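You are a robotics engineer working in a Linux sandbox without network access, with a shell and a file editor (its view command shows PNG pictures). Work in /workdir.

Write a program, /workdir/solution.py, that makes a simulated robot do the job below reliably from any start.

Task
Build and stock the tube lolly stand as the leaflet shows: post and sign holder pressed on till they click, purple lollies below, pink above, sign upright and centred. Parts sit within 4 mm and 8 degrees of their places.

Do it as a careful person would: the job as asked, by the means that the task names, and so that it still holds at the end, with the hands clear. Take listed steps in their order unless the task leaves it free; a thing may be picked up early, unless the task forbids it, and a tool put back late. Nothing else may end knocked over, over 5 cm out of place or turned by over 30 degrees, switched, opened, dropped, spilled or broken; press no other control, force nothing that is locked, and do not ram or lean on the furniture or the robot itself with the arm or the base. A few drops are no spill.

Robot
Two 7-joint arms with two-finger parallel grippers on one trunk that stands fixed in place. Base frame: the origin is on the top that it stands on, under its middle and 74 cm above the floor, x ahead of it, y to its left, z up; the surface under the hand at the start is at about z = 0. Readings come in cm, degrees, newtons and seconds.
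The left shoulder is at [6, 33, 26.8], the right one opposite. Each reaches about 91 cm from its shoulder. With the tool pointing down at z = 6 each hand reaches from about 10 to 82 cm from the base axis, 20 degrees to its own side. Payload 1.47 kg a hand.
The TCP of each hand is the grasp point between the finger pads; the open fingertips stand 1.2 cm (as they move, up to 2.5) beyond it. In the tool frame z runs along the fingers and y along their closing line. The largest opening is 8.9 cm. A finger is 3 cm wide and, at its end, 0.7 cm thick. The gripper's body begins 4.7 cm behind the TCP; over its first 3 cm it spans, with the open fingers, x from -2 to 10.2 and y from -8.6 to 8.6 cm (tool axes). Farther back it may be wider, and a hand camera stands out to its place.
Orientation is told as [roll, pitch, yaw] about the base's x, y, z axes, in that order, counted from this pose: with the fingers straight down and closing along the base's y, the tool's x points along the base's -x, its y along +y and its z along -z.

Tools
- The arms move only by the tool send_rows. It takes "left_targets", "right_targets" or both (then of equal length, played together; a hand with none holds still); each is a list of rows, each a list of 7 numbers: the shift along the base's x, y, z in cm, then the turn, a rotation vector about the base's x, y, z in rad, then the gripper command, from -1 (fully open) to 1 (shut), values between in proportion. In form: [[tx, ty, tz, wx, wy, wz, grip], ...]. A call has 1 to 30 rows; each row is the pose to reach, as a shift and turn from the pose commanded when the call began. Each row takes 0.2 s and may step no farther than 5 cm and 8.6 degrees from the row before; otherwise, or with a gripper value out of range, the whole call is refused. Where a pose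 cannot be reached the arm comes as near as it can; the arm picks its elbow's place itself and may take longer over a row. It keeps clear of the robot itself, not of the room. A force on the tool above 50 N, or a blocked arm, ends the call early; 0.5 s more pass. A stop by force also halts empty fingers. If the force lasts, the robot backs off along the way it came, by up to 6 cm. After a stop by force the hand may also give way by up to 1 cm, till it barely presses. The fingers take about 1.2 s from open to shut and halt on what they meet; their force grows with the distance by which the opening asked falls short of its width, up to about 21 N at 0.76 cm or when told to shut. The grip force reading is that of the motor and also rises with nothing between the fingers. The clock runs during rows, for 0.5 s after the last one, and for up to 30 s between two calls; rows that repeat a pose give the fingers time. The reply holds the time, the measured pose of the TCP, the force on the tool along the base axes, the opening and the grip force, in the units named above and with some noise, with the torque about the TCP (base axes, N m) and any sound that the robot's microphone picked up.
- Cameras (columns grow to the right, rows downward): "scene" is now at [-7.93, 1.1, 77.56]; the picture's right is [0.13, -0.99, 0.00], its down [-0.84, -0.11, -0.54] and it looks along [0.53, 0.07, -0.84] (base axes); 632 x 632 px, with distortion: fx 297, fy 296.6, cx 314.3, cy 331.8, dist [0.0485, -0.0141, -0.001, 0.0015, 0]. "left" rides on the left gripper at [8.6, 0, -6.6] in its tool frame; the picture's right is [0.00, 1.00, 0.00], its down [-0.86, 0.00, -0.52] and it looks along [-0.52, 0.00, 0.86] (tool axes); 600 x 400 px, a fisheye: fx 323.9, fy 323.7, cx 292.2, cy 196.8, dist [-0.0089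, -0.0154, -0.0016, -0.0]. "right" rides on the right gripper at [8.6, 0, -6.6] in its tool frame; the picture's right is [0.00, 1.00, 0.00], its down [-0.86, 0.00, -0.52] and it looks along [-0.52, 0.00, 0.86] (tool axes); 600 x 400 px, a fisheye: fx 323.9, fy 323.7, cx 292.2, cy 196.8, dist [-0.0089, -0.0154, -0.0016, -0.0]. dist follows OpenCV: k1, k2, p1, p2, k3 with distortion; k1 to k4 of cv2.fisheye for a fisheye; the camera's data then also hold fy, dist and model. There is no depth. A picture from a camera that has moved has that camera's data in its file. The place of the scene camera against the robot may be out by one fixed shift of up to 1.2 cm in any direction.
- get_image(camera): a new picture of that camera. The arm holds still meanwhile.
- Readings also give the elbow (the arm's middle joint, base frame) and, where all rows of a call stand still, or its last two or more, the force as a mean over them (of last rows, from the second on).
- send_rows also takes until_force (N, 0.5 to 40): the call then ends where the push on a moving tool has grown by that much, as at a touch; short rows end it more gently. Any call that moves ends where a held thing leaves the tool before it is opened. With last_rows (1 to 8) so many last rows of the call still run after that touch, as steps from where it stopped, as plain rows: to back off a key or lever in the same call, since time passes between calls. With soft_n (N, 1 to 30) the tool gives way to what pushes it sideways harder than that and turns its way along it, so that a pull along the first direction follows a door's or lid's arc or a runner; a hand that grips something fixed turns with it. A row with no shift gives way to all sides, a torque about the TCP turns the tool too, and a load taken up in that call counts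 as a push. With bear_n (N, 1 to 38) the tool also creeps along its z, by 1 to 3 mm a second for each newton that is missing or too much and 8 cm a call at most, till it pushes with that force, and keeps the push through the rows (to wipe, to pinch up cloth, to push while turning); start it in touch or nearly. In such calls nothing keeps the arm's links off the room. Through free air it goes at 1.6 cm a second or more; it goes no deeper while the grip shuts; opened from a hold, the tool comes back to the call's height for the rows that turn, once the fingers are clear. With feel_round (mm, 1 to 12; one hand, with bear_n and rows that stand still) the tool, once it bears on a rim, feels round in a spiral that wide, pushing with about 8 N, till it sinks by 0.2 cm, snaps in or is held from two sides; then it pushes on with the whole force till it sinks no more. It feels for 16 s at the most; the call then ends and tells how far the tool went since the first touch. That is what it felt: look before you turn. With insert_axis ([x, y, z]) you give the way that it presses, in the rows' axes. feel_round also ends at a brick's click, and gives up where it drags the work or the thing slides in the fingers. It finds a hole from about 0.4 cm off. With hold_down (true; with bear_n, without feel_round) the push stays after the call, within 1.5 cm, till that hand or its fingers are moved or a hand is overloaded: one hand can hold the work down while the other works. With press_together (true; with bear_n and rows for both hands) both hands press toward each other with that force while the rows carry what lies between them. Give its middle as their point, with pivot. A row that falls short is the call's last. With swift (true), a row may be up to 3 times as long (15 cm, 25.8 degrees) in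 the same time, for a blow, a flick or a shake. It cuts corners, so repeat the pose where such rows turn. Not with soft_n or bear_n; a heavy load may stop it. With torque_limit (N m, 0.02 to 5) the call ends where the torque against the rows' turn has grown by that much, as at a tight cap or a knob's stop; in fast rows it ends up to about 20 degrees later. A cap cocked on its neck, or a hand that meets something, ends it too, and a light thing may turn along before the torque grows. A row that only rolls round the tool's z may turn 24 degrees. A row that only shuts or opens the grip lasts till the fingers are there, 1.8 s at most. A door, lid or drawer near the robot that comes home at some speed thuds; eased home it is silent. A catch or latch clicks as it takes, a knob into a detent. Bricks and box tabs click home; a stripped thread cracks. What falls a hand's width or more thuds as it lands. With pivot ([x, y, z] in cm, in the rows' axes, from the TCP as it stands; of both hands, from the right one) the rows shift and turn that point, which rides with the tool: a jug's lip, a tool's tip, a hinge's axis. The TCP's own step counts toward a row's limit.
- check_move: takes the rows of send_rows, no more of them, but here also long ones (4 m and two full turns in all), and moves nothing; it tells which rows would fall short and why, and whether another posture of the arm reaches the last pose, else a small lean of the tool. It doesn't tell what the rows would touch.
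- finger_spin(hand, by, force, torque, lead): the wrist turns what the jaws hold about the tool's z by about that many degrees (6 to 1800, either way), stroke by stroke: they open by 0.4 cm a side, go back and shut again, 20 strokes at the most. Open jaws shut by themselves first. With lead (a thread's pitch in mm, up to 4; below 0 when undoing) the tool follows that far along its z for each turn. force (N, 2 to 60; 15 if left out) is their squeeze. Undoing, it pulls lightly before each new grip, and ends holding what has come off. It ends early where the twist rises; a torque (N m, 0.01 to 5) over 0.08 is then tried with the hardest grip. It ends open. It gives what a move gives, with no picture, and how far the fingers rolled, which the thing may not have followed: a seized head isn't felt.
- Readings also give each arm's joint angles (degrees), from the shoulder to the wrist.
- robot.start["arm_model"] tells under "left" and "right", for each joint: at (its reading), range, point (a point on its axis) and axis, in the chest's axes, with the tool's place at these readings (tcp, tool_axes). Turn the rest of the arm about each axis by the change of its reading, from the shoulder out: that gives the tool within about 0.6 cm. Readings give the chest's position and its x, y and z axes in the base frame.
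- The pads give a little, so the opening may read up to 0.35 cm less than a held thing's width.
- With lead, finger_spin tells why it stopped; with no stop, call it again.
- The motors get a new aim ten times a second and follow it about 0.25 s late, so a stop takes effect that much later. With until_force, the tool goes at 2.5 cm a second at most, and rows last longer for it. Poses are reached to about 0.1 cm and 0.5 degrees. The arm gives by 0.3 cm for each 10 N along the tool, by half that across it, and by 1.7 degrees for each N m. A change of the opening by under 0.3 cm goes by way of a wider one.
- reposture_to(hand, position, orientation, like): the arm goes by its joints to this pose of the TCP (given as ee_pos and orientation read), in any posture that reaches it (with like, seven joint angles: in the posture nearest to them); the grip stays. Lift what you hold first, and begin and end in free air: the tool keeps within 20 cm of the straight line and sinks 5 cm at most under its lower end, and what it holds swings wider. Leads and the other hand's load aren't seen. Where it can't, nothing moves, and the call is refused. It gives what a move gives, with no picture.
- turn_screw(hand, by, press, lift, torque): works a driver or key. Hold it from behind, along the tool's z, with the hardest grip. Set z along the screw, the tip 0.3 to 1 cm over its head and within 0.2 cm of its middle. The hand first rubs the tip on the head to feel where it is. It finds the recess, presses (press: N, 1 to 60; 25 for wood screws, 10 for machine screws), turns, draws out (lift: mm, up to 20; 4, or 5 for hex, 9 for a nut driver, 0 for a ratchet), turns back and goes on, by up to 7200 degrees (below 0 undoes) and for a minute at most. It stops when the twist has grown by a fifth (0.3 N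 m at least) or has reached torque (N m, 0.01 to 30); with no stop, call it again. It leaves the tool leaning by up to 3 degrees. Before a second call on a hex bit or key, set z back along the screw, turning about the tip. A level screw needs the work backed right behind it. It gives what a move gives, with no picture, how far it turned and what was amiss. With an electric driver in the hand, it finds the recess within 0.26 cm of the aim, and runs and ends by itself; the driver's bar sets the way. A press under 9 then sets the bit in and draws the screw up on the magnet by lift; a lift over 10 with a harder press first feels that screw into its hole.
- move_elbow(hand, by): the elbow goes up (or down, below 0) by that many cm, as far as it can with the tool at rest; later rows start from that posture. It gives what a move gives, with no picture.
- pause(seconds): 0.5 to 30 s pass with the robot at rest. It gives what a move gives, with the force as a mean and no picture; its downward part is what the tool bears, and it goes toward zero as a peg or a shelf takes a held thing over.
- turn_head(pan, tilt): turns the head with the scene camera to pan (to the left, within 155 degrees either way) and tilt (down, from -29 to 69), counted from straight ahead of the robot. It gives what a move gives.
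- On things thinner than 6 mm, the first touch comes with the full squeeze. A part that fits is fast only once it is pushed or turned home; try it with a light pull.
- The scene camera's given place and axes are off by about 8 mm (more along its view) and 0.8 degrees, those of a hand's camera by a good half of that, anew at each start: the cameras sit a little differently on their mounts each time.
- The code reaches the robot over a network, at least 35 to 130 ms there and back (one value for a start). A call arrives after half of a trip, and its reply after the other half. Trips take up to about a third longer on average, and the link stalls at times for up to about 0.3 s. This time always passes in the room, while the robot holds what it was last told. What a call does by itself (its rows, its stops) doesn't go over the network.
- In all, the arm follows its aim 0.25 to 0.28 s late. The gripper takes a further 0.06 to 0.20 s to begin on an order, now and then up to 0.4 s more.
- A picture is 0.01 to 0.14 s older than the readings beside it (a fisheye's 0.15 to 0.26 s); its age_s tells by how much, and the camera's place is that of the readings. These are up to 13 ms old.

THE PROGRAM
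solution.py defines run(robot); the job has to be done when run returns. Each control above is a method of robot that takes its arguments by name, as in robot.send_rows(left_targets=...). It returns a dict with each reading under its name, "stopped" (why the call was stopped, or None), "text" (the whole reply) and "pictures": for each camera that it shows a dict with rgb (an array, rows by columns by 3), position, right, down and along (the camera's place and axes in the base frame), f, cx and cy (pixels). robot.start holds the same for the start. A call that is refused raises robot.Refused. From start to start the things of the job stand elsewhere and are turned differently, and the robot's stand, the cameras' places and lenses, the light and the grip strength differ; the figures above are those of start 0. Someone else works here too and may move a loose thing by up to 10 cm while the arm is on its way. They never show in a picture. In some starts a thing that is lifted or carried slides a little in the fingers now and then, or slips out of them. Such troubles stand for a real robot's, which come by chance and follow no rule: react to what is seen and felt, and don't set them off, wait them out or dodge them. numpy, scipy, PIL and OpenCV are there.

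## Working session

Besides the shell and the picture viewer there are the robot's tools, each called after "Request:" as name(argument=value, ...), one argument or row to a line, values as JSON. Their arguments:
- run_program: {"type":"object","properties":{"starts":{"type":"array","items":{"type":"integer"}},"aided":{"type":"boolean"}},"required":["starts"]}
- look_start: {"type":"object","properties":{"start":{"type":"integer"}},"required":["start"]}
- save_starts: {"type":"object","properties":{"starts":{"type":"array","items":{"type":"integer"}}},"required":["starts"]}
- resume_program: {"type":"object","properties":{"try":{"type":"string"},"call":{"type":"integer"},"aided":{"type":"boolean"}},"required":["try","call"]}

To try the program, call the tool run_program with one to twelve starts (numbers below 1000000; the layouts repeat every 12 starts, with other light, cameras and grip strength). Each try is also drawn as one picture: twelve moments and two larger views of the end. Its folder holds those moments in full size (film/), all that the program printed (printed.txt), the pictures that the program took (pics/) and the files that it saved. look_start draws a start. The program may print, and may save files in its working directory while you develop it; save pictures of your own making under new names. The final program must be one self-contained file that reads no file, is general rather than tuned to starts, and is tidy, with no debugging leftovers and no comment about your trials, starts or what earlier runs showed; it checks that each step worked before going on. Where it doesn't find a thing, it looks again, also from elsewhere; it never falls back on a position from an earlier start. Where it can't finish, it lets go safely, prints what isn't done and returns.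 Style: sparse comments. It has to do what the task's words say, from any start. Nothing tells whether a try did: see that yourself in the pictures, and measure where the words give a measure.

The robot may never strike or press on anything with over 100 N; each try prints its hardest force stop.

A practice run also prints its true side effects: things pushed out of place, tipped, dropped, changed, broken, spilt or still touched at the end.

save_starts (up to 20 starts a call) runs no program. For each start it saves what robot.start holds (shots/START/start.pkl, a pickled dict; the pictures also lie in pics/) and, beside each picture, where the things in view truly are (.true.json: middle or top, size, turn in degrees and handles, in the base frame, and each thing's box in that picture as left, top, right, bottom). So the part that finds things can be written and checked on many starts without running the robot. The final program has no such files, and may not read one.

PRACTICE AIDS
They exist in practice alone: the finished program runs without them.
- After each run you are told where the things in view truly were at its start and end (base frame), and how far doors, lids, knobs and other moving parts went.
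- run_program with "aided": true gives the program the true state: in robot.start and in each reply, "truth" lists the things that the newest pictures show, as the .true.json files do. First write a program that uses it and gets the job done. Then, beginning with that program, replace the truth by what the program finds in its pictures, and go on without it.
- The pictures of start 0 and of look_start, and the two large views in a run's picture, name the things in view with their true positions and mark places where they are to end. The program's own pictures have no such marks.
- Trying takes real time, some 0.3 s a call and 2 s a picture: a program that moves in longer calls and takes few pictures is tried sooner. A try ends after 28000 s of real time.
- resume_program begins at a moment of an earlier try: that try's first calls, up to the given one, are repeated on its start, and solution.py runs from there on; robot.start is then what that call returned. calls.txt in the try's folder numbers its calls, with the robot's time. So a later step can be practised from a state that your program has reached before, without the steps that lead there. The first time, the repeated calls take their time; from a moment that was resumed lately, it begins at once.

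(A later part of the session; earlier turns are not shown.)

```bash
cd /workdir && ls && cat build.sh && wc -l src/* && cat /tmp/exp.py && cat /tmp/res.py | cut -c1-200 | head -30
```

```text
__pycache__
build.sh
dev
mont.py
pics
runs
shots
solution.py
src
start0
tabl.py
#!/bin/bash
# build.sh [extra files...]
cd /workdir
cat src/a_geom.py src/a2_solid.py $(ls src/[b-z]*.py) "$@" > solution.py
python3 -m py_compile solution.py && wc -l solution.py
  114 src/a2_solid.py
   89 src/a_geom.py
   66 src/b_parts.py
  268 src/c_vision.py
  210 src/c_zsearch.py
  122 src/d_motion.py
  360 src/e_arm.py
  118 src/f_plan.py
  476 src/g_job.py
 1823 total

def _w(j):
    j.take_stock(j.survey())
    s=j.table.one('sign');g=j.plan([s],j.empty_seats());j.pick(g);a=g.arm
    spot=upright(38,-12,0.3,70)@frame(rotation=turn('x',25))
    cost,pose=best_turn(a,'sign',[spot],inverse(a.hold),0.3,1.5,[s]);print(cost)
    a.travel(shifted(pose@inverse(a.hold),3*UP));a.reach(pose@inverse(a.hold),0.5)
    a.open_to(3);a.glide(backed(a.tool,8));a.park()
    j.take_stock(j.survey())
Job.work=_w

_init=Job.__init__
def _restore(j,robot):
    _init(j,robot);j.calibrated=True;j.table.bounds[:2]=-52,66;j.table.parts=[]
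    def fix(p): p=np.array(p);return frame(p[:3,3],Rotation.from_matrix(p[:3,:3]).as_matrix())
    for k,p,s,l in [('leaflet', [[0.99962, 0.02747, 0.0, 50.65675], [-0.02747, 0.99962, 0.0, 9.43412], [0.0, 0.0, 1.0, 0.0], [0.0, 0.0, 0.0, 1.0]], False, False), ('foot', [[-0.14062, -0.99006, 0.0, 3
    for p in j.table.parts:
        if p.seat: p.seat=min((s for s in j.seats if s.kind==p.kind),key=lambda s:gap(s.pose,p.pose)[0])
        elif p.kind in HOME_DEPTH and lean_of(p.pose)<1: j.homes[p.kind]=Seat(j.table,p.kind,None,p.pose,HOME_DEPTH[p.kind])
    for a in j.arms: a.camera.mount=fix({'left': [[0.999948, -0.002542, 0.009924, -0.351604], [0.00256, 0.999995, -0.001748, 0.168025], [-0.00992, 0.001773, 0.999949, -0.937325], [0.0, 0.0, 0.0, 1.0]]
Job.__init__=_restore
```

```bash
cd /workdir && cat src/g_job*
```

```text
# ---------------------------------------------------------------- the job

# The leaflet's steps: the part, what it goes on, its places there, and how deep it enters.
STEPS = [("purple", "foot", [(*cup, 1.8) for cup in FOOT_CUPS], 1.4),
         ("post", "foot", [(0, 0, 2.0)], 1.8),
         ("tier", "foot", [(0, 0, 12.6)], 4.05),
         ("holder", "foot", [(0, 0, 15.06)], 1.6),
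         ("pink", "tier", [(*cup, 0.4) for cup in TIER_CUPS], 1.4),
         ("sign", "foot", [(0, 0, 21.35)], 1.5)]
SNAP_ON = ("post", "holder")
HOME_DEPTH = {"post": 1.8, "sign": 1.4}

# Views that cover the table: the spot looked at, and the camera's yaw, pitch and distance.
OUTLOOKS = {
    "left": [((24, 38, 0), 180, 5, 46), ((14, 46, 0), -140, 8, 44), ((40, 42, 0), -90, 12, 46), ((46, 16, 5), 20, 0, 46),
             ((38, 8, 0), -90, 5, 48), ((14, 15, 0), -130, 5, 46), ((22, 8, 0), 180, 5, 46)],
    "right": [((22, -32, 0), 180, 5, 46), ((40, -38, 0), -90, 0, 46), ((46, -12, 5), -20, 0, 46), ((36, -8, 0), 90, 5, 48),
              ((14, -16, 0), 165, -8, 50), ((22, -4, 0), 180, 5, 46)]}


class Seat:
    """A place for a part on another part, its base, or else on the table."""

    def __init__(self, table, kind, base, place, entry):
        self.table, self.kind, self.base, self.place, self.entry = table, kind, base, place, entry

    @property
    def pose(self):
        return self.table.one(self.base).pose @ self.place if self.base else self.place

    def holds(self, pose):
        return gap(self.pose, pose)[0] < 0.35 and lean_of(pose) < 6


class Job:
    PATIENCE = 10  # failed tries at one part

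    def __init__(self, robot):
        self.link, self.table, self.calibrated, self.misses, self.homes = Link(robot), Table(), False, 0, {}
        self.arms = [Arm(self.link, hand, self.table) for hand in HANDS]
        self.arms[0].other, self.arms[1].other = self.arms[::-1]
        self.seats = [Seat(self.table, kind, base, frame(place), entry) for kind, base, places, entry in STEPS for place in places]

    def empty_seats(self):
        return [s for s in self.seats if all(p.seat is not s for p in self.table.parts)]

    def work(self):
        """Look, build, and look again, after a setback as at the end."""
        for _ in range(24):
            try:
                self.take_stock(self.survey())
                if not self.empty_seats():
                    return
                while self.misses < self.PATIENCE and (seats := self.empty_seats()):
                    filled = self.fill([s for s in seats if s.kind == seats[0].kind])
                    self.misses = 0 if filled else self.misses + 1
            except (Setback, ValueError, cv2.error) as why:  # a fit without usable edges is a setback too
                print(f"Setback: {why}.")
                self.misses += 1
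            if self.misses >= self.PATIENCE:
                return

    # ------------------------------------------------------------ looking

    def survey(self):
        """Pictures of the whole table by each empty hand, from other sides when something was missed before."""
        swing, views = (0, 0, 30, -30, 55, -55)[self.misses % 6], []
        for arm in sorted(self.arms, key=lambda a: a.tool[2, 3]):
            arm.park()
        for arm in [a for a in self.arms if not a.held] or self.arms:
            for spot, yaw, pitch, distance in OUTLOOKS[arm.hand]:
                if any(arm.try_travel(viewpoint(spot, y, pitch, distance), 1.0) for y in (yaw + swing, yaw)):
                    views.append(arm.look())
                    views[-1].learn_table()
            arm.park()
        if not self.calibrated:
            self.table.bounds[:2] = [table_edge(views, side) or bound for side, bound in zip((-1, 1), self.table.bounds)]
        return views

    def search(self, views):
        return Search(views, (-10, self.table.bounds[0]), (70, self.table.bounds[1]))

    def take_stock(self, views):
        """Confirm each part in its seat or where it was, and search for the rest."""
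        table = self.table
        if not self.calibrated:
            self.calibrate_roughly(views)
        search = self.search(views)
        for kind, count in STOCK.items():
            old = [p for p in table.all(kind) if all(p is not arm.held for arm in self.arms)]
            table.parts = [p for p in table.parts if p not in old]
            for part in self.confirmed(search, kind, old):
                if len(table.all(kind)) < count and all(differ(kind, part.pose, p.pose, 1.5, 180) for p in table.all(kind)):
                    table.parts.append(part)
            while len(table.all(kind)) < count and (fit := search.find(kind, table.solids())):
                table.parts.append(Part(kind, fit.pose))
                if kind in HOME_DEPTH and lean_of(fit.pose) < 1:
                    self.homes[kind] = Seat(table, kind, None, fit.pose, HOME_DEPTH[kind])
                    if kind == "sign":
                        table.parts = [p for p in table.parts if p.kind != "rest"] + [Part("rest", shifted(fit.pose, -0.6 * UP))]
            if kind == "foot" and old and table.all(kind):
                table.move(old[0], table.one(kind).pose)
        if not self.calibrated:
            self.calibrate_closely(views)

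    def confirmed(self, search, kind, old):
        """The parts of a kind that the views show in seats, or where they last were."""
        others, waiting = self.table.solids(), {s.kind for s in self.empty_seats() if s.kind != kind}
        for index, seat in enumerate(self.seats):
            was = next((p for p in old if p.seat is seat), None)
            due = all(earlier.kind not in waiting for earlier in self.seats[:index])
            if seat.kind == kind and self.table.all(seat.base) and (was or due):
                pose = was.pose if was else seat.pose
                views = search.views_of(kind, pose)
                fit = views and fit_part(views, kind, pose, (0.15, 0.15, 0.3, 0, 0, 2), (6, 4, 2), others)
                if was and (kind in (*SNAP_ON, "tier") or not fit or fit.count < 25 or fit.support > 0.15):
                    yield was
                elif fit and fit.support > 0.35:
                    yield Part(kind, fit.pose, seat if kind not in SNAP_ON and seat.holds(fit.pose) else None)
        for part in old:
            if not part.seat and not part.lost:
                views = search.views_of(kind, part.pose)
                fit = views and refit(views, kind, part.pose, others)
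                if fit and fit.support > 0.3:
                    yield Part(kind, news(fit, views, part, others))
                elif not fit or fit.count < 25:
                    yield part

    def calibrate_roughly(self, views):
        """The round plates of the foot and the tier tell how the cameras sit on their mounts."""
        search, plates = self.search(views), []
        for kind in ("foot", "tier"):
            share = search.share("teal", [s for plate in plates for s in plate.solids()])
            plates += [Part(kind + " plate", pose) for _, pose in search.guesses(kind, share, rests(kind, False), 1)]
        if len(plates) < 2:
            raise Setback("the foot and the tier were not both seen")
        calibrate(views, plates, (14, 8, 4))
        self.table.parts = [p for p in self.table.parts if p.kind != "unseen"]

    def calibrate_closely(self, views):
        foot, views = self.table.one("foot"), list(views)
        for arm in self.arms:
            for yaw in (0, 90, 180, 270):
                wishes = [(abs(swing) / 30 + abs(pitch - 5) / 20 + far / 5, yaw + swing, pitch, 22 + far)
                          for swing in (-30, -15, 0, 15, 30) for pitch in (-10, 5, 20) for far in (0, 5)]
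                if any(arm.try_travel(pose, 1.0) for pose in choose_viewpoint(arm, foot.pose[:3, 3] + 2 * UP, wishes, [foot])):
                    views.append(arm.look())
            arm.park()
        plates = [foot, *self.table.all("tier")]
        calibrate(views, plates, (6, 3, 2), self.table.solids(plates))
        self.calibrated = True

    def sight_stand(self, views):
        """Refit the foot and the tier on it. A stand that is not where it was is a setback."""
        astray = []
        for base in self.table.all("foot") + [tier for tier in self.table.all("tier") if tier.seat]:
            others = self.table.solids([base])
            fit = fit_part(views, base.kind, base.pose, (0.25, 0.25, 0, 0, 0, 2), (8, 4, 2), others)
            if fit.support > 0.25:
                self.table.move(base, news(fit, views, base, others))
            astray.append(fit.support <= 0.25 and fit.count > 25)
        if all(astray):
            raise Setback("the stand is not where it was")

    def sight_hold(self, arm, views):
        """Refit how a part sits in the fingers, where it may have slid or swung. False if it does not show there."""
        part, others = arm.held, self.table.solids([arm.held])
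        pads, kind, doubt = arm.tool @ frame((0, 0, fingertip(arm.width) - 1.2)), part.kind, (0.2, 0.03, 0.3, 0.3, 4, 0.3)
        if kind in LOLLIES and lean_of(part.pose) < 30:
            pads, kind, doubt = frame(pads[:3, 3], part.pose[:3, :3]), "held " + kind, (0.08, 0.03, 0.3, 0.3, 1.2, 0.3)

        def fit_from(slide, swing, aside=0):
            pose = pads @ frame((aside, 0, 0), turn("y", swing)) @ inverse(pads) @ part.pose @ frame((0, 0, -slide))
            fit = fit_part(views, kind, pose, doubt, (8, 4, 2), others, pads)
            fit.merit = fit.support - 0.07 * bool(slide or swing or aside)
            return fit

        fits = [fit_from(*start) for start in ((0, 0), (0.5, 0), (1.1, 0), (0, -7), (0, 7))]
        if max(f.merit for f in fits) < 0.32:
            fits += [fit_from(*start) for start in itertools.product((-0.7, 0, 0.8, 1.7), (-15, 0, 15), (-1.6, -0.8, 0, 0.8, 1.6))]
        fit = max(fits, key=lambda f: f.merit)
        if fit.merit > 0.2:
            part.pose, arm.hold = fit.pose, inverse(arm.tool) @ fit.pose
        return fit.merit > 0.2 or fits[0].count < 25

    def call_witness(self, arm, seat):
        """The other hand comes to watch from the side, if it can, and best with the base as the background."""
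        spot = seat.pose[:3, 3] + (seat.entry + 0.7) * UP
        facing = np.degrees(np.arctan2(arm.tool[1, 1], arm.tool[0, 1]))
        inward = unit(seat.pose[:2, :2] @ -seat.place[:2, 3]) * (seat.kind in LOLLIES)
        wishes = [(abs(wrap(yaw - facing, 180)) / 30 + abs(pitch + 15) / 30 + far / 10 - inward @ turn("z", yaw)[:2, 0],
                   yaw, pitch, 22 + far) for yaw in range(0, 360, 15) for pitch in (0, -15, -25) for far in (0, 6, 12)]
        return any(arm.other.try_travel(pose, 1.0) for pose in choose_viewpoint(arm.other, spot, wishes, [arm.held]))

    # ------------------------------------------------------------ handling

    def fill(self, seats):
        """Bring one part to one of these seats. False if it only came a step nearer."""
        kind = seats[0].kind
        arm = min((a for a in self.arms if a.held), key=lambda a: a.held.kind != kind, default=None)
        if not arm:
            loose = [p for p in self.table.all(kind) if not p.seat]
            grasp = self.plan(loose, seats) or self.lift_obstacle(loose) and self.plan(loose, seats)
            if not grasp:
                raise Setback(f"no way was found to grasp the {kind} part" if loose else f"no {kind} part was found")
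            if not self.pick(grasp):
                return False
            arm = grasp.arm
        if arm.held.kind == kind and self.place(arm, seats):
            return True
        if not self.place(arm, self.spare_seats(arm.held)):
            raise Setback(f"the {arm.held.kind} part could not be put down")
        return False

    def plan(self, parts, seats):
        """The best grasp that gets one of the parts into a seat, or else to where it can be taken anew."""
        arms, best = [a for a in self.arms if not a.held], None
        for direct in (True, False):
            for part in parts:
                if goals := [s.pose for s in (seats if direct else self.spare_seats(part))]:
                    best = plan_grasp(arms, part, goals, self.nearby(part.kind), best.total if best else np.inf) or best
            if best:
                break
        return best

    def lift_obstacle(self, parts):
        """One hand lifts a loose neighbour that leaves the other no room to grasp."""
        loose = [p for p in self.table.parts if p.kind in GRIPS and not p.seat and not p.lost]
        pairs = [(gap(part.pose, obstacle.pose)[0], part, obstacle) for part in parts for obstacle in loose if obstacle is not part]
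        for _, part, obstacle in sorted(pairs, key=lambda p: p[0])[:4]:
            obstacle.lost = True
            freed = [plan_grasp([arm.other], part, [part.pose]) for arm in self.arms]
            obstacle.lost = False
            lifts = [(lift.total + grasp.total, lift) for arm, grasp in zip(self.arms, freed)
                     if grasp and (lift := plan_grasp([arm], obstacle, [obstacle.pose]))]
            if lifts:
                lift = min(lifts, key=lambda option: option[0])[1]
                lifted = self.pick(lift)
                lift.arm.park()
                return lifted
        return False

    def nearby(self, kind):
        """What comes between the fingers as a part goes on."""
        return self.table.all("post") if kind == "tier" else []

    def spare_seats(self, part):
        """Where a part can be put down to be taken anew: where it came from, or standing or lying in the clear."""
        kind, others = part.kind, self.table.solids([a.held for a in self.arms])
        seats, outline = [self.homes[kind]] if kind in self.homes else [], outline_points(kind)
        attitudes = [] if kind in HOME_DEPTH else [turn("z", yaw) for yaw in ((0,) if kind in LOLLIES else (0, 90))]
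        if kind in LYING_GRIPS and lean_of(part.pose) > 30:
            level = turn("y", 90) @ axes_along(part.pose[:3, 2], -UP).T @ part.pose[:3, :3]
            attitudes += [turn("z", yaw) @ level for yaw in range(0, 360, 60)]
        spots = np.mgrid[20:48:2, -40:44:2, 1:2].reshape(3, -1).T.astype(float)
        merit = np.minimum(distance_to(others, spots), 10) - np.linalg.norm(spots - (32, 0, 1), axis=1) / 15
        for _ in range(3):
            spot = spots[merit.argmax()]
            merit[np.linalg.norm(spots - spot, axis=1) < 10] = -np.inf
            for rotation in attitudes:
                points = outline @ rotation.T
                pose = frame((*(spot - points.mean(0))[:2], -points[:, 2].min()), rotation)
                if distance_to(others, apply(pose, outline)).min() > 2:
                    seats.append(Seat(self.table, kind, None, pose, 0.0))
        goals = [s.pose for s in self.empty_seats() if s.kind == kind and self.table.all(s.base)]
        return [s for s in seats if goals and plan_grasp(self.arms, Part(kind, s.pose), goals, self.nearby(kind), 7)] or seats

    def pick(self, grasp):
        """False if the grasp has to be planned anew, as there is no way to it or a closer look tells against it."""
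        arm, part = grasp.arm, grasp.part
        aim = grasp.source @ grasp.pose
        arm.other.make_way(aim)
        arm.shunned.append(aim)  # till it has worked
        arm.open_to(grasp.opening)
        views = []
        for side in (-1, 1) if part.kind in ("sign", *SNAP_ON) or lean_of(part.pose) > 1 else ():
            if any(arm.try_travel(aim @ frame((0, side * y, -z)), 1.0, room=1.0) for y, z in ((6, 9), (6, 14), (3, 9))):
                views.append(arm.look())
        if not arm.travel(backed(aim, 7)):
            return False
        views.append(arm.look())
        others = self.table.solids([part])
        if part.kind == "post":
            fit = best_spin(views, part.kind, grasp.source, others)
        else:
            near, far = (refit(views, part.kind, grasp.source, others, 0.5, reaches) for reaches in ((5, 3, 2), (16, 8, 4, 2)))
            fit = far if far.support > 1.1 * near.support else near
        if fit.support < 0.25 or fit.each[-1] < 0.2 and part.kind != "sign":
            part.lost = True
            raise Setback(f"the {part.kind} part is not where it was")
        part.pose, aim = fit.pose, fit.pose @ grasp.pose
        if np.isinf(pose_costs(arm, [aim], grasp.width, grasp.opening, [part])[0]) and differ(part.kind, fit.pose, grasp.source, 0.3, 4):
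            arm.shunned.pop()
            return False
        short = arm.shortfall(aim)
        if short > (0.8 if part.kind in LOLLIES and lean_of(part.pose) < 30 else 0.3):
            return False
        aim = backed(aim, 1.2 * short)
        try:
            self.seize(grasp, aim)
        except Setback:
            arm.open_to(grasp.opening)
            arm.glide(backed(aim, 7))
            raise
        arm.shunned.pop()
        return True

    @staticmethod
    def seize(grasp, aim):
        arm, part = grasp.arm, grasp.part
        arm.reach(backed(aim, 4), within=0.2)
        if not arm.glide(aim, 0.5, until_force=4):
            arm.reach(aim, 0.5, 0.2, until_force=4)
        elif gap(arm.tool, aim)[0] < 0.5:
            arm.glide(backed(arm.tool, 0.15))
        else:
            raise Setback(f"the fingers met something on their way to the {part.kind} part")
        arm.shut()
        if abs(arm.width - grasp.width) > 0.4 or arm.width < 0.05:
            raise Setback(f"the fingers shut to {arm.width:.1f} cm on the {part.kind} part")
        planned, seen = inverse(grasp.pose), inverse(arm.tool) @ part.pose
        arm.take(part, shifted(planned, (seen - planned)[:3, 3] * (1, 0, 1)))
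        if arm.glide(shifted(arm.tool, 3.5 * UP), 0.5, until_force=10):
            raise Setback(f"the {part.kind} part did not come free")

    def place(self, arm, seats):
        """Put the held part into the seat that suits the hold best. False if none suits or it does not go in."""
        part, snaps = arm.held, self.link.snaps

        def aim(height):
            return shifted(seat.pose @ likeness @ inverse(arm.hold), height * UP)

        but = [part, *self.nearby(part.kind)]
        for _ in range(4):
            choices = [(*best_turn(arm, part.kind, [s.pose], inverse(arm.hold), arm.width, arm.width + 0.8, but), s) for s in seats]
            cost, pose, seat = min(choices, key=lambda c: c[0], default=(np.inf, None, None))
            if np.isinf(cost):
                return False
            likeness = inverse(seat.pose) @ pose
            headroom = arm.tool_gap(aim(seat.entry + 2.0), arm.hand_balls(), but)[0] > 0.2
            arm.shunned.append(aim(0))  # till the way there has proved free
            if arm.travel(aim(seat.entry + (2.0 if headroom else 0.7))):
                arm.shunned.pop()
                break
        else:
            return False
        watchers = [arm] + [arm.other] * (not arm.other.held and self.call_witness(arm, seat))
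        for _ in range(5):
            self.line_up(arm, seat, watchers, aim)
            if self.push_home(arm, seat, watchers):
                break
            arm.glide(shifted(arm.tool, (seat.pose[2, 3] + seat.entry + 1.0 - part.pose[2, 3]) * UP), 0.5)
        else:
            return False
        arm.open_to(arm.width + (0.6 if part.kind == "tier" else 0.9))
        part.pose, part.seat = seat.pose @ likeness, seat if seat in self.seats else None
        arm.reach(backed(arm.tool, 6), 1.5, 0.5)
        if part.seat and part.kind in SNAP_ON:
            if self.link.snaps == snaps:
                self.press_on(arm, part)
            if self.link.snaps == snaps:
                part.seat = None
                raise Setback(f"the {part.kind} did not click")
        elif part.seat:
            views, others = [a.look() for a in watchers], self.table.solids([part])
            fit = fit_part(views, part.kind, part.pose, (0.2, 0.2, 0, 3 * (part.kind == "sign"), 0, 3), (6, 3, 2), others)
            if fit.support < 0.2 and fit.count > 25:
                part.seat = None
                raise Setback(f"the {part.kind} part does not show in its place")
            if part.kind == "sign":
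                self.centre_sign(arm, part, aim(0))
            else:
                part.pose = news(fit, views, part, others)
        return True

    def centre_sign(self, arm, sign, grip):
        """The sign is loose in its slot: measure it from both sides, and pinch it upright and to the middle if it is off."""
        holder, middle, facing = self.table.one("holder"), apply(sign.pose, 4.5 * UP), yaw_of(sign.pose) + 90
        for _ in range(2):
            views = []
            for side in (-40, 40):
                wishes = [(abs(swing) / 15 + abs(pitch + 15) / 30 + far / 10, facing + back + side + swing, pitch, 24 + far)
                          for back in (0, 180) for swing in (-15, 0, 15) for pitch in (0, -15, -25) for far in (0, 6)]
                if any(arm.other.try_travel(pose, 1.0) for pose in choose_viewpoint(arm.other, middle, wishes, [sign])):
                    views.append(arm.other.look())
            fit = views and fit_part(views, "sign", sign.pose, (0.3, 0.15, 0.1, 3, 1, 2), (8, 4, 2), self.table.solids([sign]))
            if not fit or fit.support < 0.3:
                return
            slot = fit_part(views, "holder", holder.pose, (0.15, 0.15, 0.1, 0, 0, 0), (4, 2), self.table.solids([holder])).pose
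            off = apply(inverse(shifted(sign.pose, (slot - holder.pose)[:3, 3])) @ fit.pose, 4.5 * UP)[:2]
            if np.linalg.norm(off * (1, 0.7)) < 0.18:
                return
            arm.reach(shifted(grip, off[0] * sign.pose[:3, 0]), 0.5, 0.1, until_force=4)
            arm.shut()
            arm.reach(grip, 0.1, 0.1, until_force=4)
            arm.open_to(1.5)
            arm.reach(backed(grip, 6), 1.5, 0.5)

    def line_up(self, arm, seat, watchers, aim):
        """Bring the held part just above its seat, till a look no longer changes the aim much."""
        for _ in range(3):
            place, hold = aim(0) @ arm.hold, arm.hold
            views = [a.look() for a in watchers]
            if seat.base:
                self.sight_stand(views)
            self.sight_hold(arm, views)
            goal = aim(seat.entry + 0.5)
            for _ in range(3):
                miss = (goal @ arm.hold - arm.held.pose)[:3, 3]
                if np.linalg.norm(miss * (1, 1, 0.5)) > 0.13 or gap(arm.tool, goal)[1] > 1:
                    if stopped := arm.glide(goal, 0.6, **({"until_force": 4} if miss[2] < -0.5 else {})):
                        raise Setback(f"the {arm.held.kind} part met something: {stopped}")
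            if gap(place, aim(0) @ arm.hold)[0] < 0.35 and gap(hold, arm.hold)[0] < 0.35:
                return

    def push_home(self, arm, seat, watchers):
        """Feel for the opening and, once the part has entered, press it home."""
        part, snaps = arm.held, self.link.snaps
        snap_on = part.kind in SNAP_ON and seat in self.seats

        def height():
            return part.pose[2, 3] - seat.pose[2, 3]

        def sink(rows):
            before = height()
            arm.bear(4, rows)
            if 0.15 < height() < before - 0.1:
                sink(8)

        if not seat.entry:
            arm.bear(2, 12)
            return height() < 0.8
        sink(5 + int(6 * seat.entry))
        if height() > (seat.entry - 0.5 if snap_on else 0.45):
            arm.bear(8 if snap_on else 4, 3, feel_round=5)
            sink(8)
        if not snap_on:
            return height() < 0.6
        for force in (15, 22):
            if height() < seat.entry - 0.1 and (self.link.snaps == snaps or force == 15):
                arm.bear(force, 10)
        if self.link.snaps > snaps:
            return True
        seen = height() < 0.8 and self.sight_hold(arm, [a.look() for a in watchers])
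        return seen and height() < 0.8 and np.linalg.norm((part.pose - seat.pose)[:2, 3]) < 0.4

    def press_on(self, arm, part):
        """Press on a part's top with shut fingers."""
        over = frame((outline_points(part.kind)[:, 2].max() + fingertip(0) + 1.5) * UP, tool_axes(0))
        cost, pose = best_turn(arm, part.kind, [part.pose, part.pose @ upright(0, 0, 0, 90)], over, 0, arm.width, [part])
        if np.isfinite(cost) and arm.travel(pose @ over):
            arm.shut()
            arm.bear(4, 14)
            arm.bear(25, 12)
            arm.glide(shifted(pose @ over, 3 * UP))

    def finish(self):
        """Leave nothing in the fingers and the hands clear, and tell what is not done."""
        for arm in self.arms:
            try:
                if arm.held and not self.place(arm, self.spare_seats(arm.held)):
                    arm.glide(shifted(arm.tool, -arm.tool[2, 3] * UP), 0.5, until_force=3)
                    arm.open_to(arm.width + 1.0)
                arm.park()
            except Setback as why:
                print(f"Could not clear the {arm.hand} hand, as {why}.")
        left = [seat.kind for seat in self.empty_seats()]
        print("Not done: " + ", ".join(left) if left else "The stand is built and stocked.")


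def run(robot):
    job = Job(robot)
    job.work()
    job.finish()
```

Request:
resume_program(
  try="030_start53",
  call=339,
  aided=true,
)

```text
start 53: the program ran to its end; ended at 919 s after 86 calls; force stops 0; side effects: none; picture: runs/031_start53/film.png
truly, at the start (base frame, cm): weighted stand foot middle [37.4, 5.3, 1.9], turned -82.0 degrees; upper tier middle [25.0, 24.3, 1.2], turned -92.0 degrees; stand sign middle [21.2, -15.0, 5.1], turned -91.0 degrees; purple tube lolly middle [46.1, 28.6, 4.0], turned 133.0 degrees; purple tube lolly middle [42.2, 22.3, 4.0], turned -62.0 degrees; purple tube lolly middle [34.3, 21.3, 4.0], turned 108.0 degrees; pink tube lolly middle [40.1, -9.1, 4.0], turned -176.0 degrees; pink tube lolly middle [34.5, -7.7, 4.0], turned 3.0 degrees; pink tube lolly middle [23.3, -3.9, 4.0], turned 44.0 degrees; pink tube lolly middle [25.3, -35.9, 4.0], turned -159.0 degrees; stand post middle [17.8, 10.2, 8.2], turned -77.0 degrees; sign holder middle [10.4, -5.2, 3.9], turned -163.0 degrees; leaflet middle [59.7, 9.2, 13.3], turned -91.0 degrees; grape lolly tray middle [33.0, 39.0, 1.1], turned -90.0 degrees; strawberry lolly tray middle [33.0, -25.0, 1.1], turned -90.0 degrees; sign rest middle [21.2, -15.0, 1.0], turned -91.0 degrees
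truly, at the end (base frame, cm): weighted stand foot middle [37.4, 5.3, 1.9], turned -82.0 degrees; upper tier middle [37.5, 5.3, 13.8], turned -82.0 degrees; stand sign middle [42.4, -13.3, 0.2], turned -115.0 degrees; purple tube lolly middle [31.0, 4.4, 5.8], turned 36.0 degrees; purple tube lolly middle [38.4, -1.2, 5.8], turned -86.0 degrees; purple tube lolly middle [44.0, 6.2, 5.8], turned -83.0 degrees; purple tube lolly middle [36.6, 11.8, 5.8], turned 86.0 degrees; pink tube lolly middle [40.7, 2.8, 17.0], turned -170.0 degrees; pink tube lolly middle [40.0, 8.6, 17.0], turned 178.0 degrees; pink tube lolly middle [35.0, 2.1, 17.0], turned -9.0 degrees; pink tube lolly middle [34.1, 7.8, 17.0], turned 14.0 degrees; stand post middle [37.4, 5.3, 9.4], turned -82.0 degrees; sign holder middle [37.5, 5.3, 19.0], turned 98.0 degrees; grape lolly tray middle [33.0, 39.0, 1.1], turned -90.0 degrees; strawberry lolly tray middle [33.0, -25.0, 1.1], turned -90.0 degrees; leaflet middle [59.7, 9.2, 13.3], turned -91.0 degrees
2.0725656813587348
Not done: sign
calls 87, real 122 s, cpu 15 s
```

```bash
cd /workdir && cat src/b_parts.py src/f_plan.py
```

```text
# ---------------------------------------------------------------- the things

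LOLLIES = ("purple", "pink")
FIXTURES = ("leaflet", "tray", "block")
STOCK = {"leaflet": 1, "foot": 1, "tier": 1, "post": 1, "sign": 1, "tray": 2, "block": 1, "purple": 4, "pink": 4, "holder": 1}
FOOT_CUPS = [6.6 * turn("z", a)[:2, 0] for a in (0, 90, 180, 270)]
TIER_CUPS = [4.1 * turn("z", a)[:2, 0] for a in (45, 135, 225, 315)]


def cups(places, bottom, top):
    return [s for x, y in places
            for s in (cylinder(1.41, bottom, top, "teal", x, y), cylinder(1.2, top, top + 0.004, "hole", x, y))]


def lolly(colour, wrapper=None):
    return [cylinder(1.07, 5.25, 8.0, colour, bevel=0.07), cylinder(1.07, 0.0, 5.25, wrapper)]


SHAPES = {
    "foot": [cylinder(8.5, 0, 1.8, "teal"), box(2.64, 2.23, 1.8, 3.8, "teal"), box(1.68, 1.18, 3.8, 3.804, "hole")]
    + cups(FOOT_CUPS, 1.8, 3.2),
    "tier": [cylinder(5.66, 0, 0.4, "teal"), box(2.46, 2.05, 0.4, 2.4, "teal"), box(1.34, 0.88, 2.4, 2.404, "hole")]
    + cups(TIER_CUPS, 0.4, 1.8),
    "post": [box(1.6, 1.1, 0, 1.8, "teal"), cylinder(1.2, 1.8, 2.7, "teal"), cylinder(1.03, 2.7, 10.3, "teal"),
             cylinder(1.3, 10.3, 10.6, "teal"), box(1.25, 0.83, 10.6, 14.65, "teal")],
    "holder": [box(2.0, 1.6, 0, 1.97, "cream"), cylinder(0.6, 1.97, 5.8, "cream"), box(4.0, 1.18, 5.8, 7.8, "cream")],
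    "sign": [box(11, 0.004, *span, "teal", y=y) for span in ((4.02, 9), (0, 2.0)) for y in (-0.15, 0.15)] + [box(11, 0.296, 0, 9)],
    "purple": lolly("purple"),
    "pink": lolly("pink"),
    "leaflet": [Solid(frame((7.0, 0, 13.3), turn("y", 27.8)), (0.15, 21, 15), False, "paper")],
    "tray": [box(13.75, 13.75, 0, 0.4, "wood")]
    + [box(13.75, 0.4, 0.4, 2.2, "wood", y=6.68).moved(upright(0, 0, 0, yaw)) for yaw in (0, 90, 180, 270)],
    "block": [box(13, 6, 0, 0.8, "wood"), box(3.7, 3.3, 0.8, 2.6, "wood", x=-3.5), box(1.2, 0.8, 0.8, 2.3, "wood", x=3.5)],
    "rest": [box(8, 5, 0, 0.6, "wood"), box(8, 2.0, 0.6, 2.0, "wood")],
    "unseen": [box(200, 200, 0, 17), box(60, 200, 0, 27, x=76)],
}
SHAPES |= {kind + " plate": SHAPES[kind][:1] for kind in ("foot", "tier")} | {"held " + kind: lolly(kind, "any") for kind in LOLLIES}


@functools.cache
def outline_points(kind):
    points = np.vstack([s.edges(np.array([40.0, 3, 5]), 1.5)[0] for s in SHAPES[kind] if s.paint != "hole"])
    return points[np.unique(np.round(points / 0.8), axis=0, return_index=True)[1]]


class Part:
    def __init__(self, kind, pose, seat=None):
        self.kind, self.pose, self.seat, self.lost = kind, pose, seat, False

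    def solids(self):
        return [s.moved(self.pose) for s in SHAPES[self.kind] if s.paint != "hole"]


TRUNK = [cylinder(4.8, 0, 5.5), cylinder(3.6, 5.5, 9), box(17.5, 5.4, 8.6, 11, x=-1.9),
         rod((-1, 0, 10), (-13, 0, 70), 2.0), box(14, 16, 66, 86, x=-10)]


def finger_solids(tool, width):
    tip, half = fingertip(width), width / 2
    return [s.moved(tool) for side in (-1, 1) for s in (
        box(3.1, 0.7, tip - 4.3, tip, y=side * (half + 0.35)),
        box(2.0, 0.6, tip - 4.3, tip - 1.0, y=side * (half + 1.0)),
        box(2.8, 2.0, tip - 5.6, tip - 3.7, y=side * (half + 1.0)),
        box(2.8, 5.0, -6.5, tip - 4.9, y=side * (half + 2.5)))]



# ---------------------------------------------------------------- choosing grasps

# Height of the gripped spot, how far the fingertips go past it, the width there, and how the jaws stand to the part.
ACROSS, SIDEWAYS, ENDWISE = np.eye(3), turn("z", 90), turn("x", 90)
GRIPS = {
    "post": [(12.2, 1.3, 0.83, ACROSS), (8.6, 1.0, 2.06, ACROSS), (8.6, 1.0, 2.06, SIDEWAYS)],
    "tier": [(1.9, 0.8, 2.05, ACROSS)],
    "holder": [(6.9, 1.3, 1.4, ACROSS), (6.9, 1.3, 4.0, SIDEWAYS)],
    "sign": [(7.6, 1.4, 0.3, ACROSS)],
} | dict.fromkeys(LOLLIES, [(6.6, 1.3, 2.12, ACROSS)])
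LYING_GRIPS = {
    "post": [(height, 1.0, 2.06, turn("z", yaw)) for height in (8.6, 5.0) for yaw in range(0, 180, 30)],
    "holder": [(3.9, 0.6, 1.3, SIDEWAYS), (3.9, 0.6, 1.3, ACROSS), (0.9, 0.6, 2.05, SIDEWAYS), (0.9, 0.6, 1.6, ACROSS)],
} | dict.fromkeys(LOLLIES, [(4.0, 1.3, 2.12, ACROSS), (1.2, 1.3, 2.12, ACROSS), (4.0, 0.9, 8.0, ENDWISE)])


class Grasp:
    """A way for one arm to take a part: the tool's pose in the part's frame, and the openings."""

    def __init__(self, arm, kind, grip, pitch, depth, cost, aside=0.0):
        height, _, self.width, jaws = grip
        axes = jaws @ tool_axes(0, pitch)
        self.arm, self.kind, self.cost = arm, kind, cost
        self.pose = frame(height * UP + axes[:, 2] * (depth - fingertip(self.width)) + aside * np.sign(pitch) * jaws[:, 0], axes)
        self.opening = min(self.width + (0.6 if kind == "tier" else 0.9 if aside else 1.6), Arm.WIDEST)


def grasps_of(arm, part):
    """A lying part is gripped aslant so that it can be stood up, or else from above."""
    kind, lying = part.kind, lean_of(part.pose) > 30
    for rank, grip in enumerate(GRIPS[kind] + LYING_GRIPS.get(kind, []) * int(lying)):
        if not lying:
            for pitch in (0, -15, 15, -30, 30, -45, 45, -60, 60):
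                for less, aside in ((0, 0), (0.6, 0), (0.3, 0.8))[:3 if pitch else 2]:
                    cost = abs(pitch) / 15 + 0.2 * (pitch > 0) + 3 * rank + 2 * less + 3 * aside
                    yield Grasp(arm, kind, grip, pitch, grip[1] - less, cost, aside)
        elif grip[3] is ENDWISE:
            yield Grasp(arm, kind, grip, 0, grip[1], 12)
        else:
            for pitch, bite in itertools.product((-45, 45, -30, 30, -60, 60, -90, 90, -120, 120), (1.3, 0.85, 0.55)):
                depth = (bite - 1.5 * abs(np.cos(np.radians(pitch)))) / abs(np.sin(np.radians(pitch)))
                yield Grasp(arm, kind, grip, pitch, depth, abs(abs(pitch) - 45) / 30 + min(rank, 2) + 3 * (1.3 - bite))


def likenesses(kind):
    """Turns that leave a part as it is."""
    return [upright(0, 0, 0, yaw) for yaw in range(0, 360, 15 if kind in LOLLIES else 180)]


def pose_costs(arm, poses, width, opening, but):
    """What speaks against each tool pose: little room on the way in and out, joints near their limits, or a failure there."""
    balls = gripper_balls(opening)
    costs = np.full(len(poses), np.inf)
    gaps = np.array([8.0 * (p[2, 2] < -0.2 and (apply(p, balls[:, :3])[:, 2] - 1.25 * balls[:, 3]).min() > -0.05) for p in poses])
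    own = [s for part in but for s in part.solids()]
    for by, jaws in ((0, balls), (0, gripper_balls(width)), (2, balls), (5, balls)):
        alive = np.nonzero(gaps > 0.25)[0]
        if len(alive):
            gaps[alive] = np.minimum(gaps[alive], arm.tool_gap([backed(poses[i], by) for i in alive], jaws, but, -8))
    alive = [i for i in np.nonzero(gaps > 0.25)[0]
             if least_gap(own, apply(poses[i], balls[:, :3])[None], balls[:, 3] + 0.3 * (balls[:, 3] > 0.9))[0] > 0.05]
    if len(alive):
        ways = [[poses[i], backed(poses[i], 7), shifted(poses[i], 7 * UP)] for i in alive]
        q, fine = arm.chain.solve(ways)
        room = arm.link_gap(q, balls, arm.other.aside()).reshape(-1, 3).min(1)
        q, fine = q.reshape(-1, 3, 7), fine.reshape(-1, 3).all(1)
        fine &= (room > 0.1) & (np.ptp(q, axis=1).max(1) < 45)
        slack = np.minimum(q - arm.chain.limits[:, 0], arm.chain.limits[:, 1] - q).min((1, 2))
        roll, wrist = np.abs(q[..., 6]).max(1), np.abs(q[..., 5]).min(1)
        strain = ramp(-slack, -15, -5) + 2 * ramp(roll, 140, 170) + roll / 400 + 2 * ramp(-wrist, -30, -8)
        strain += 3 * ramp(np.abs(q[:, 0, 0]), 100, 140)
        strain += [6 * sum(np.less(gap(poses[i], failed), (8, 25)).all() for failed in arm.shunned) for i in alive]
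        crowding = 4 * ramp(-gaps[alive], -1.5, -0.25) + ramp(-gaps[alive], -4, -1.5) + 2 * ramp(-room, -4, -0.5) + 4 * ramp(-room, -1, 0)
        stretch = np.linalg.norm([poses[i][:2, 3] - arm.chain.shoulder[:2] for i in alive], axis=1)
        across = -np.sign(arm.chain.shoulder[1]) * np.array([poses[i][1, 3] for i in alive])
        costs[alive] = np.where(fine, strain + crowding + 2 * ramp(stretch, 45, 75) + 3 * ramp(across, 3, 33), np.inf)
    return costs


def best_turn(arm, kind, places, in_part, width, opening, but):
    """The cheapest of the tool poses that hold a part at one of `places`: its cost, and the part's pose."""
    turned = [place @ same for place in places for same in likenesses(kind)]
    costs = pose_costs(arm, [t @ in_part for t in turned], width, opening, but)
    return costs.min(), turned[costs.argmin()]


def plan_grasp(arms, part, goals, support=(), least=np.inf):
    """The grasp that suits both where a part is and where it has to go, if there is one that costs less than `least`."""
    best = None
    for grasp in sorted((g for arm in arms for g in grasps_of(arm, part)), key=lambda g: g.cost):
        if grasp.cost >= least:
            break
        cost, source = best_turn(grasp.arm, part.kind, [part.pose], grasp.pose, grasp.width, grasp.opening, [part])
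        if grasp.cost + cost < least:
            cost += best_turn(grasp.arm, part.kind, goals, grasp.pose, grasp.width, grasp.width + 0.8, [part, *support])[0]
            if grasp.cost + cost < least:
                best, least = grasp, grasp.cost + cost
                best.part, best.source, best.total = part, source, least
    return best


def choose_viewpoint(arm, target, wishes, but=()):
    """Of the wishes (cost, yaw, pitch, distance), the best free pose with a clear sight of the target."""
    wishes = np.array(wishes, float)
    poses = np.array([viewpoint(target, *w[1:]) for w in wishes])
    balls = arm.hand_balls()
    q, fine = arm.chain.solve(poses)
    room = np.minimum(arm.tool_gap(poses, balls), arm.link_gap(q, balls))
    eyes = poses[:, :3, :3] @ CAMERA_AT + poses[:, :3, 3]
    sight = target + unit(eyes - target)[:, None] * np.linspace(3.0, wishes[:, 3] - 6, 12).T[..., None]
    centres, radii = arm.other.body()
    clear = (cdist(sight.reshape(-1, 3), centres) - radii).min(1).reshape(len(q), -1).min(1)
    clear = np.minimum(clear, least_gap(arm.table.solids(but) + arm.table.columns + TRUNK, sight, np.zeros(12)))
    costs = wishes[:, 0] + 4 * ramp(-clear, -1.2, 0) + 2 * ramp(-room, -4, -2) + np.abs(q - arm.joints).max(1) / 250
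    costs += 2 * ramp(-np.abs(q[:, 5]), -25, -8)
    return [poses[i] for i in np.argsort(costs) if fine[i] and room[i] > 2][:3]
```

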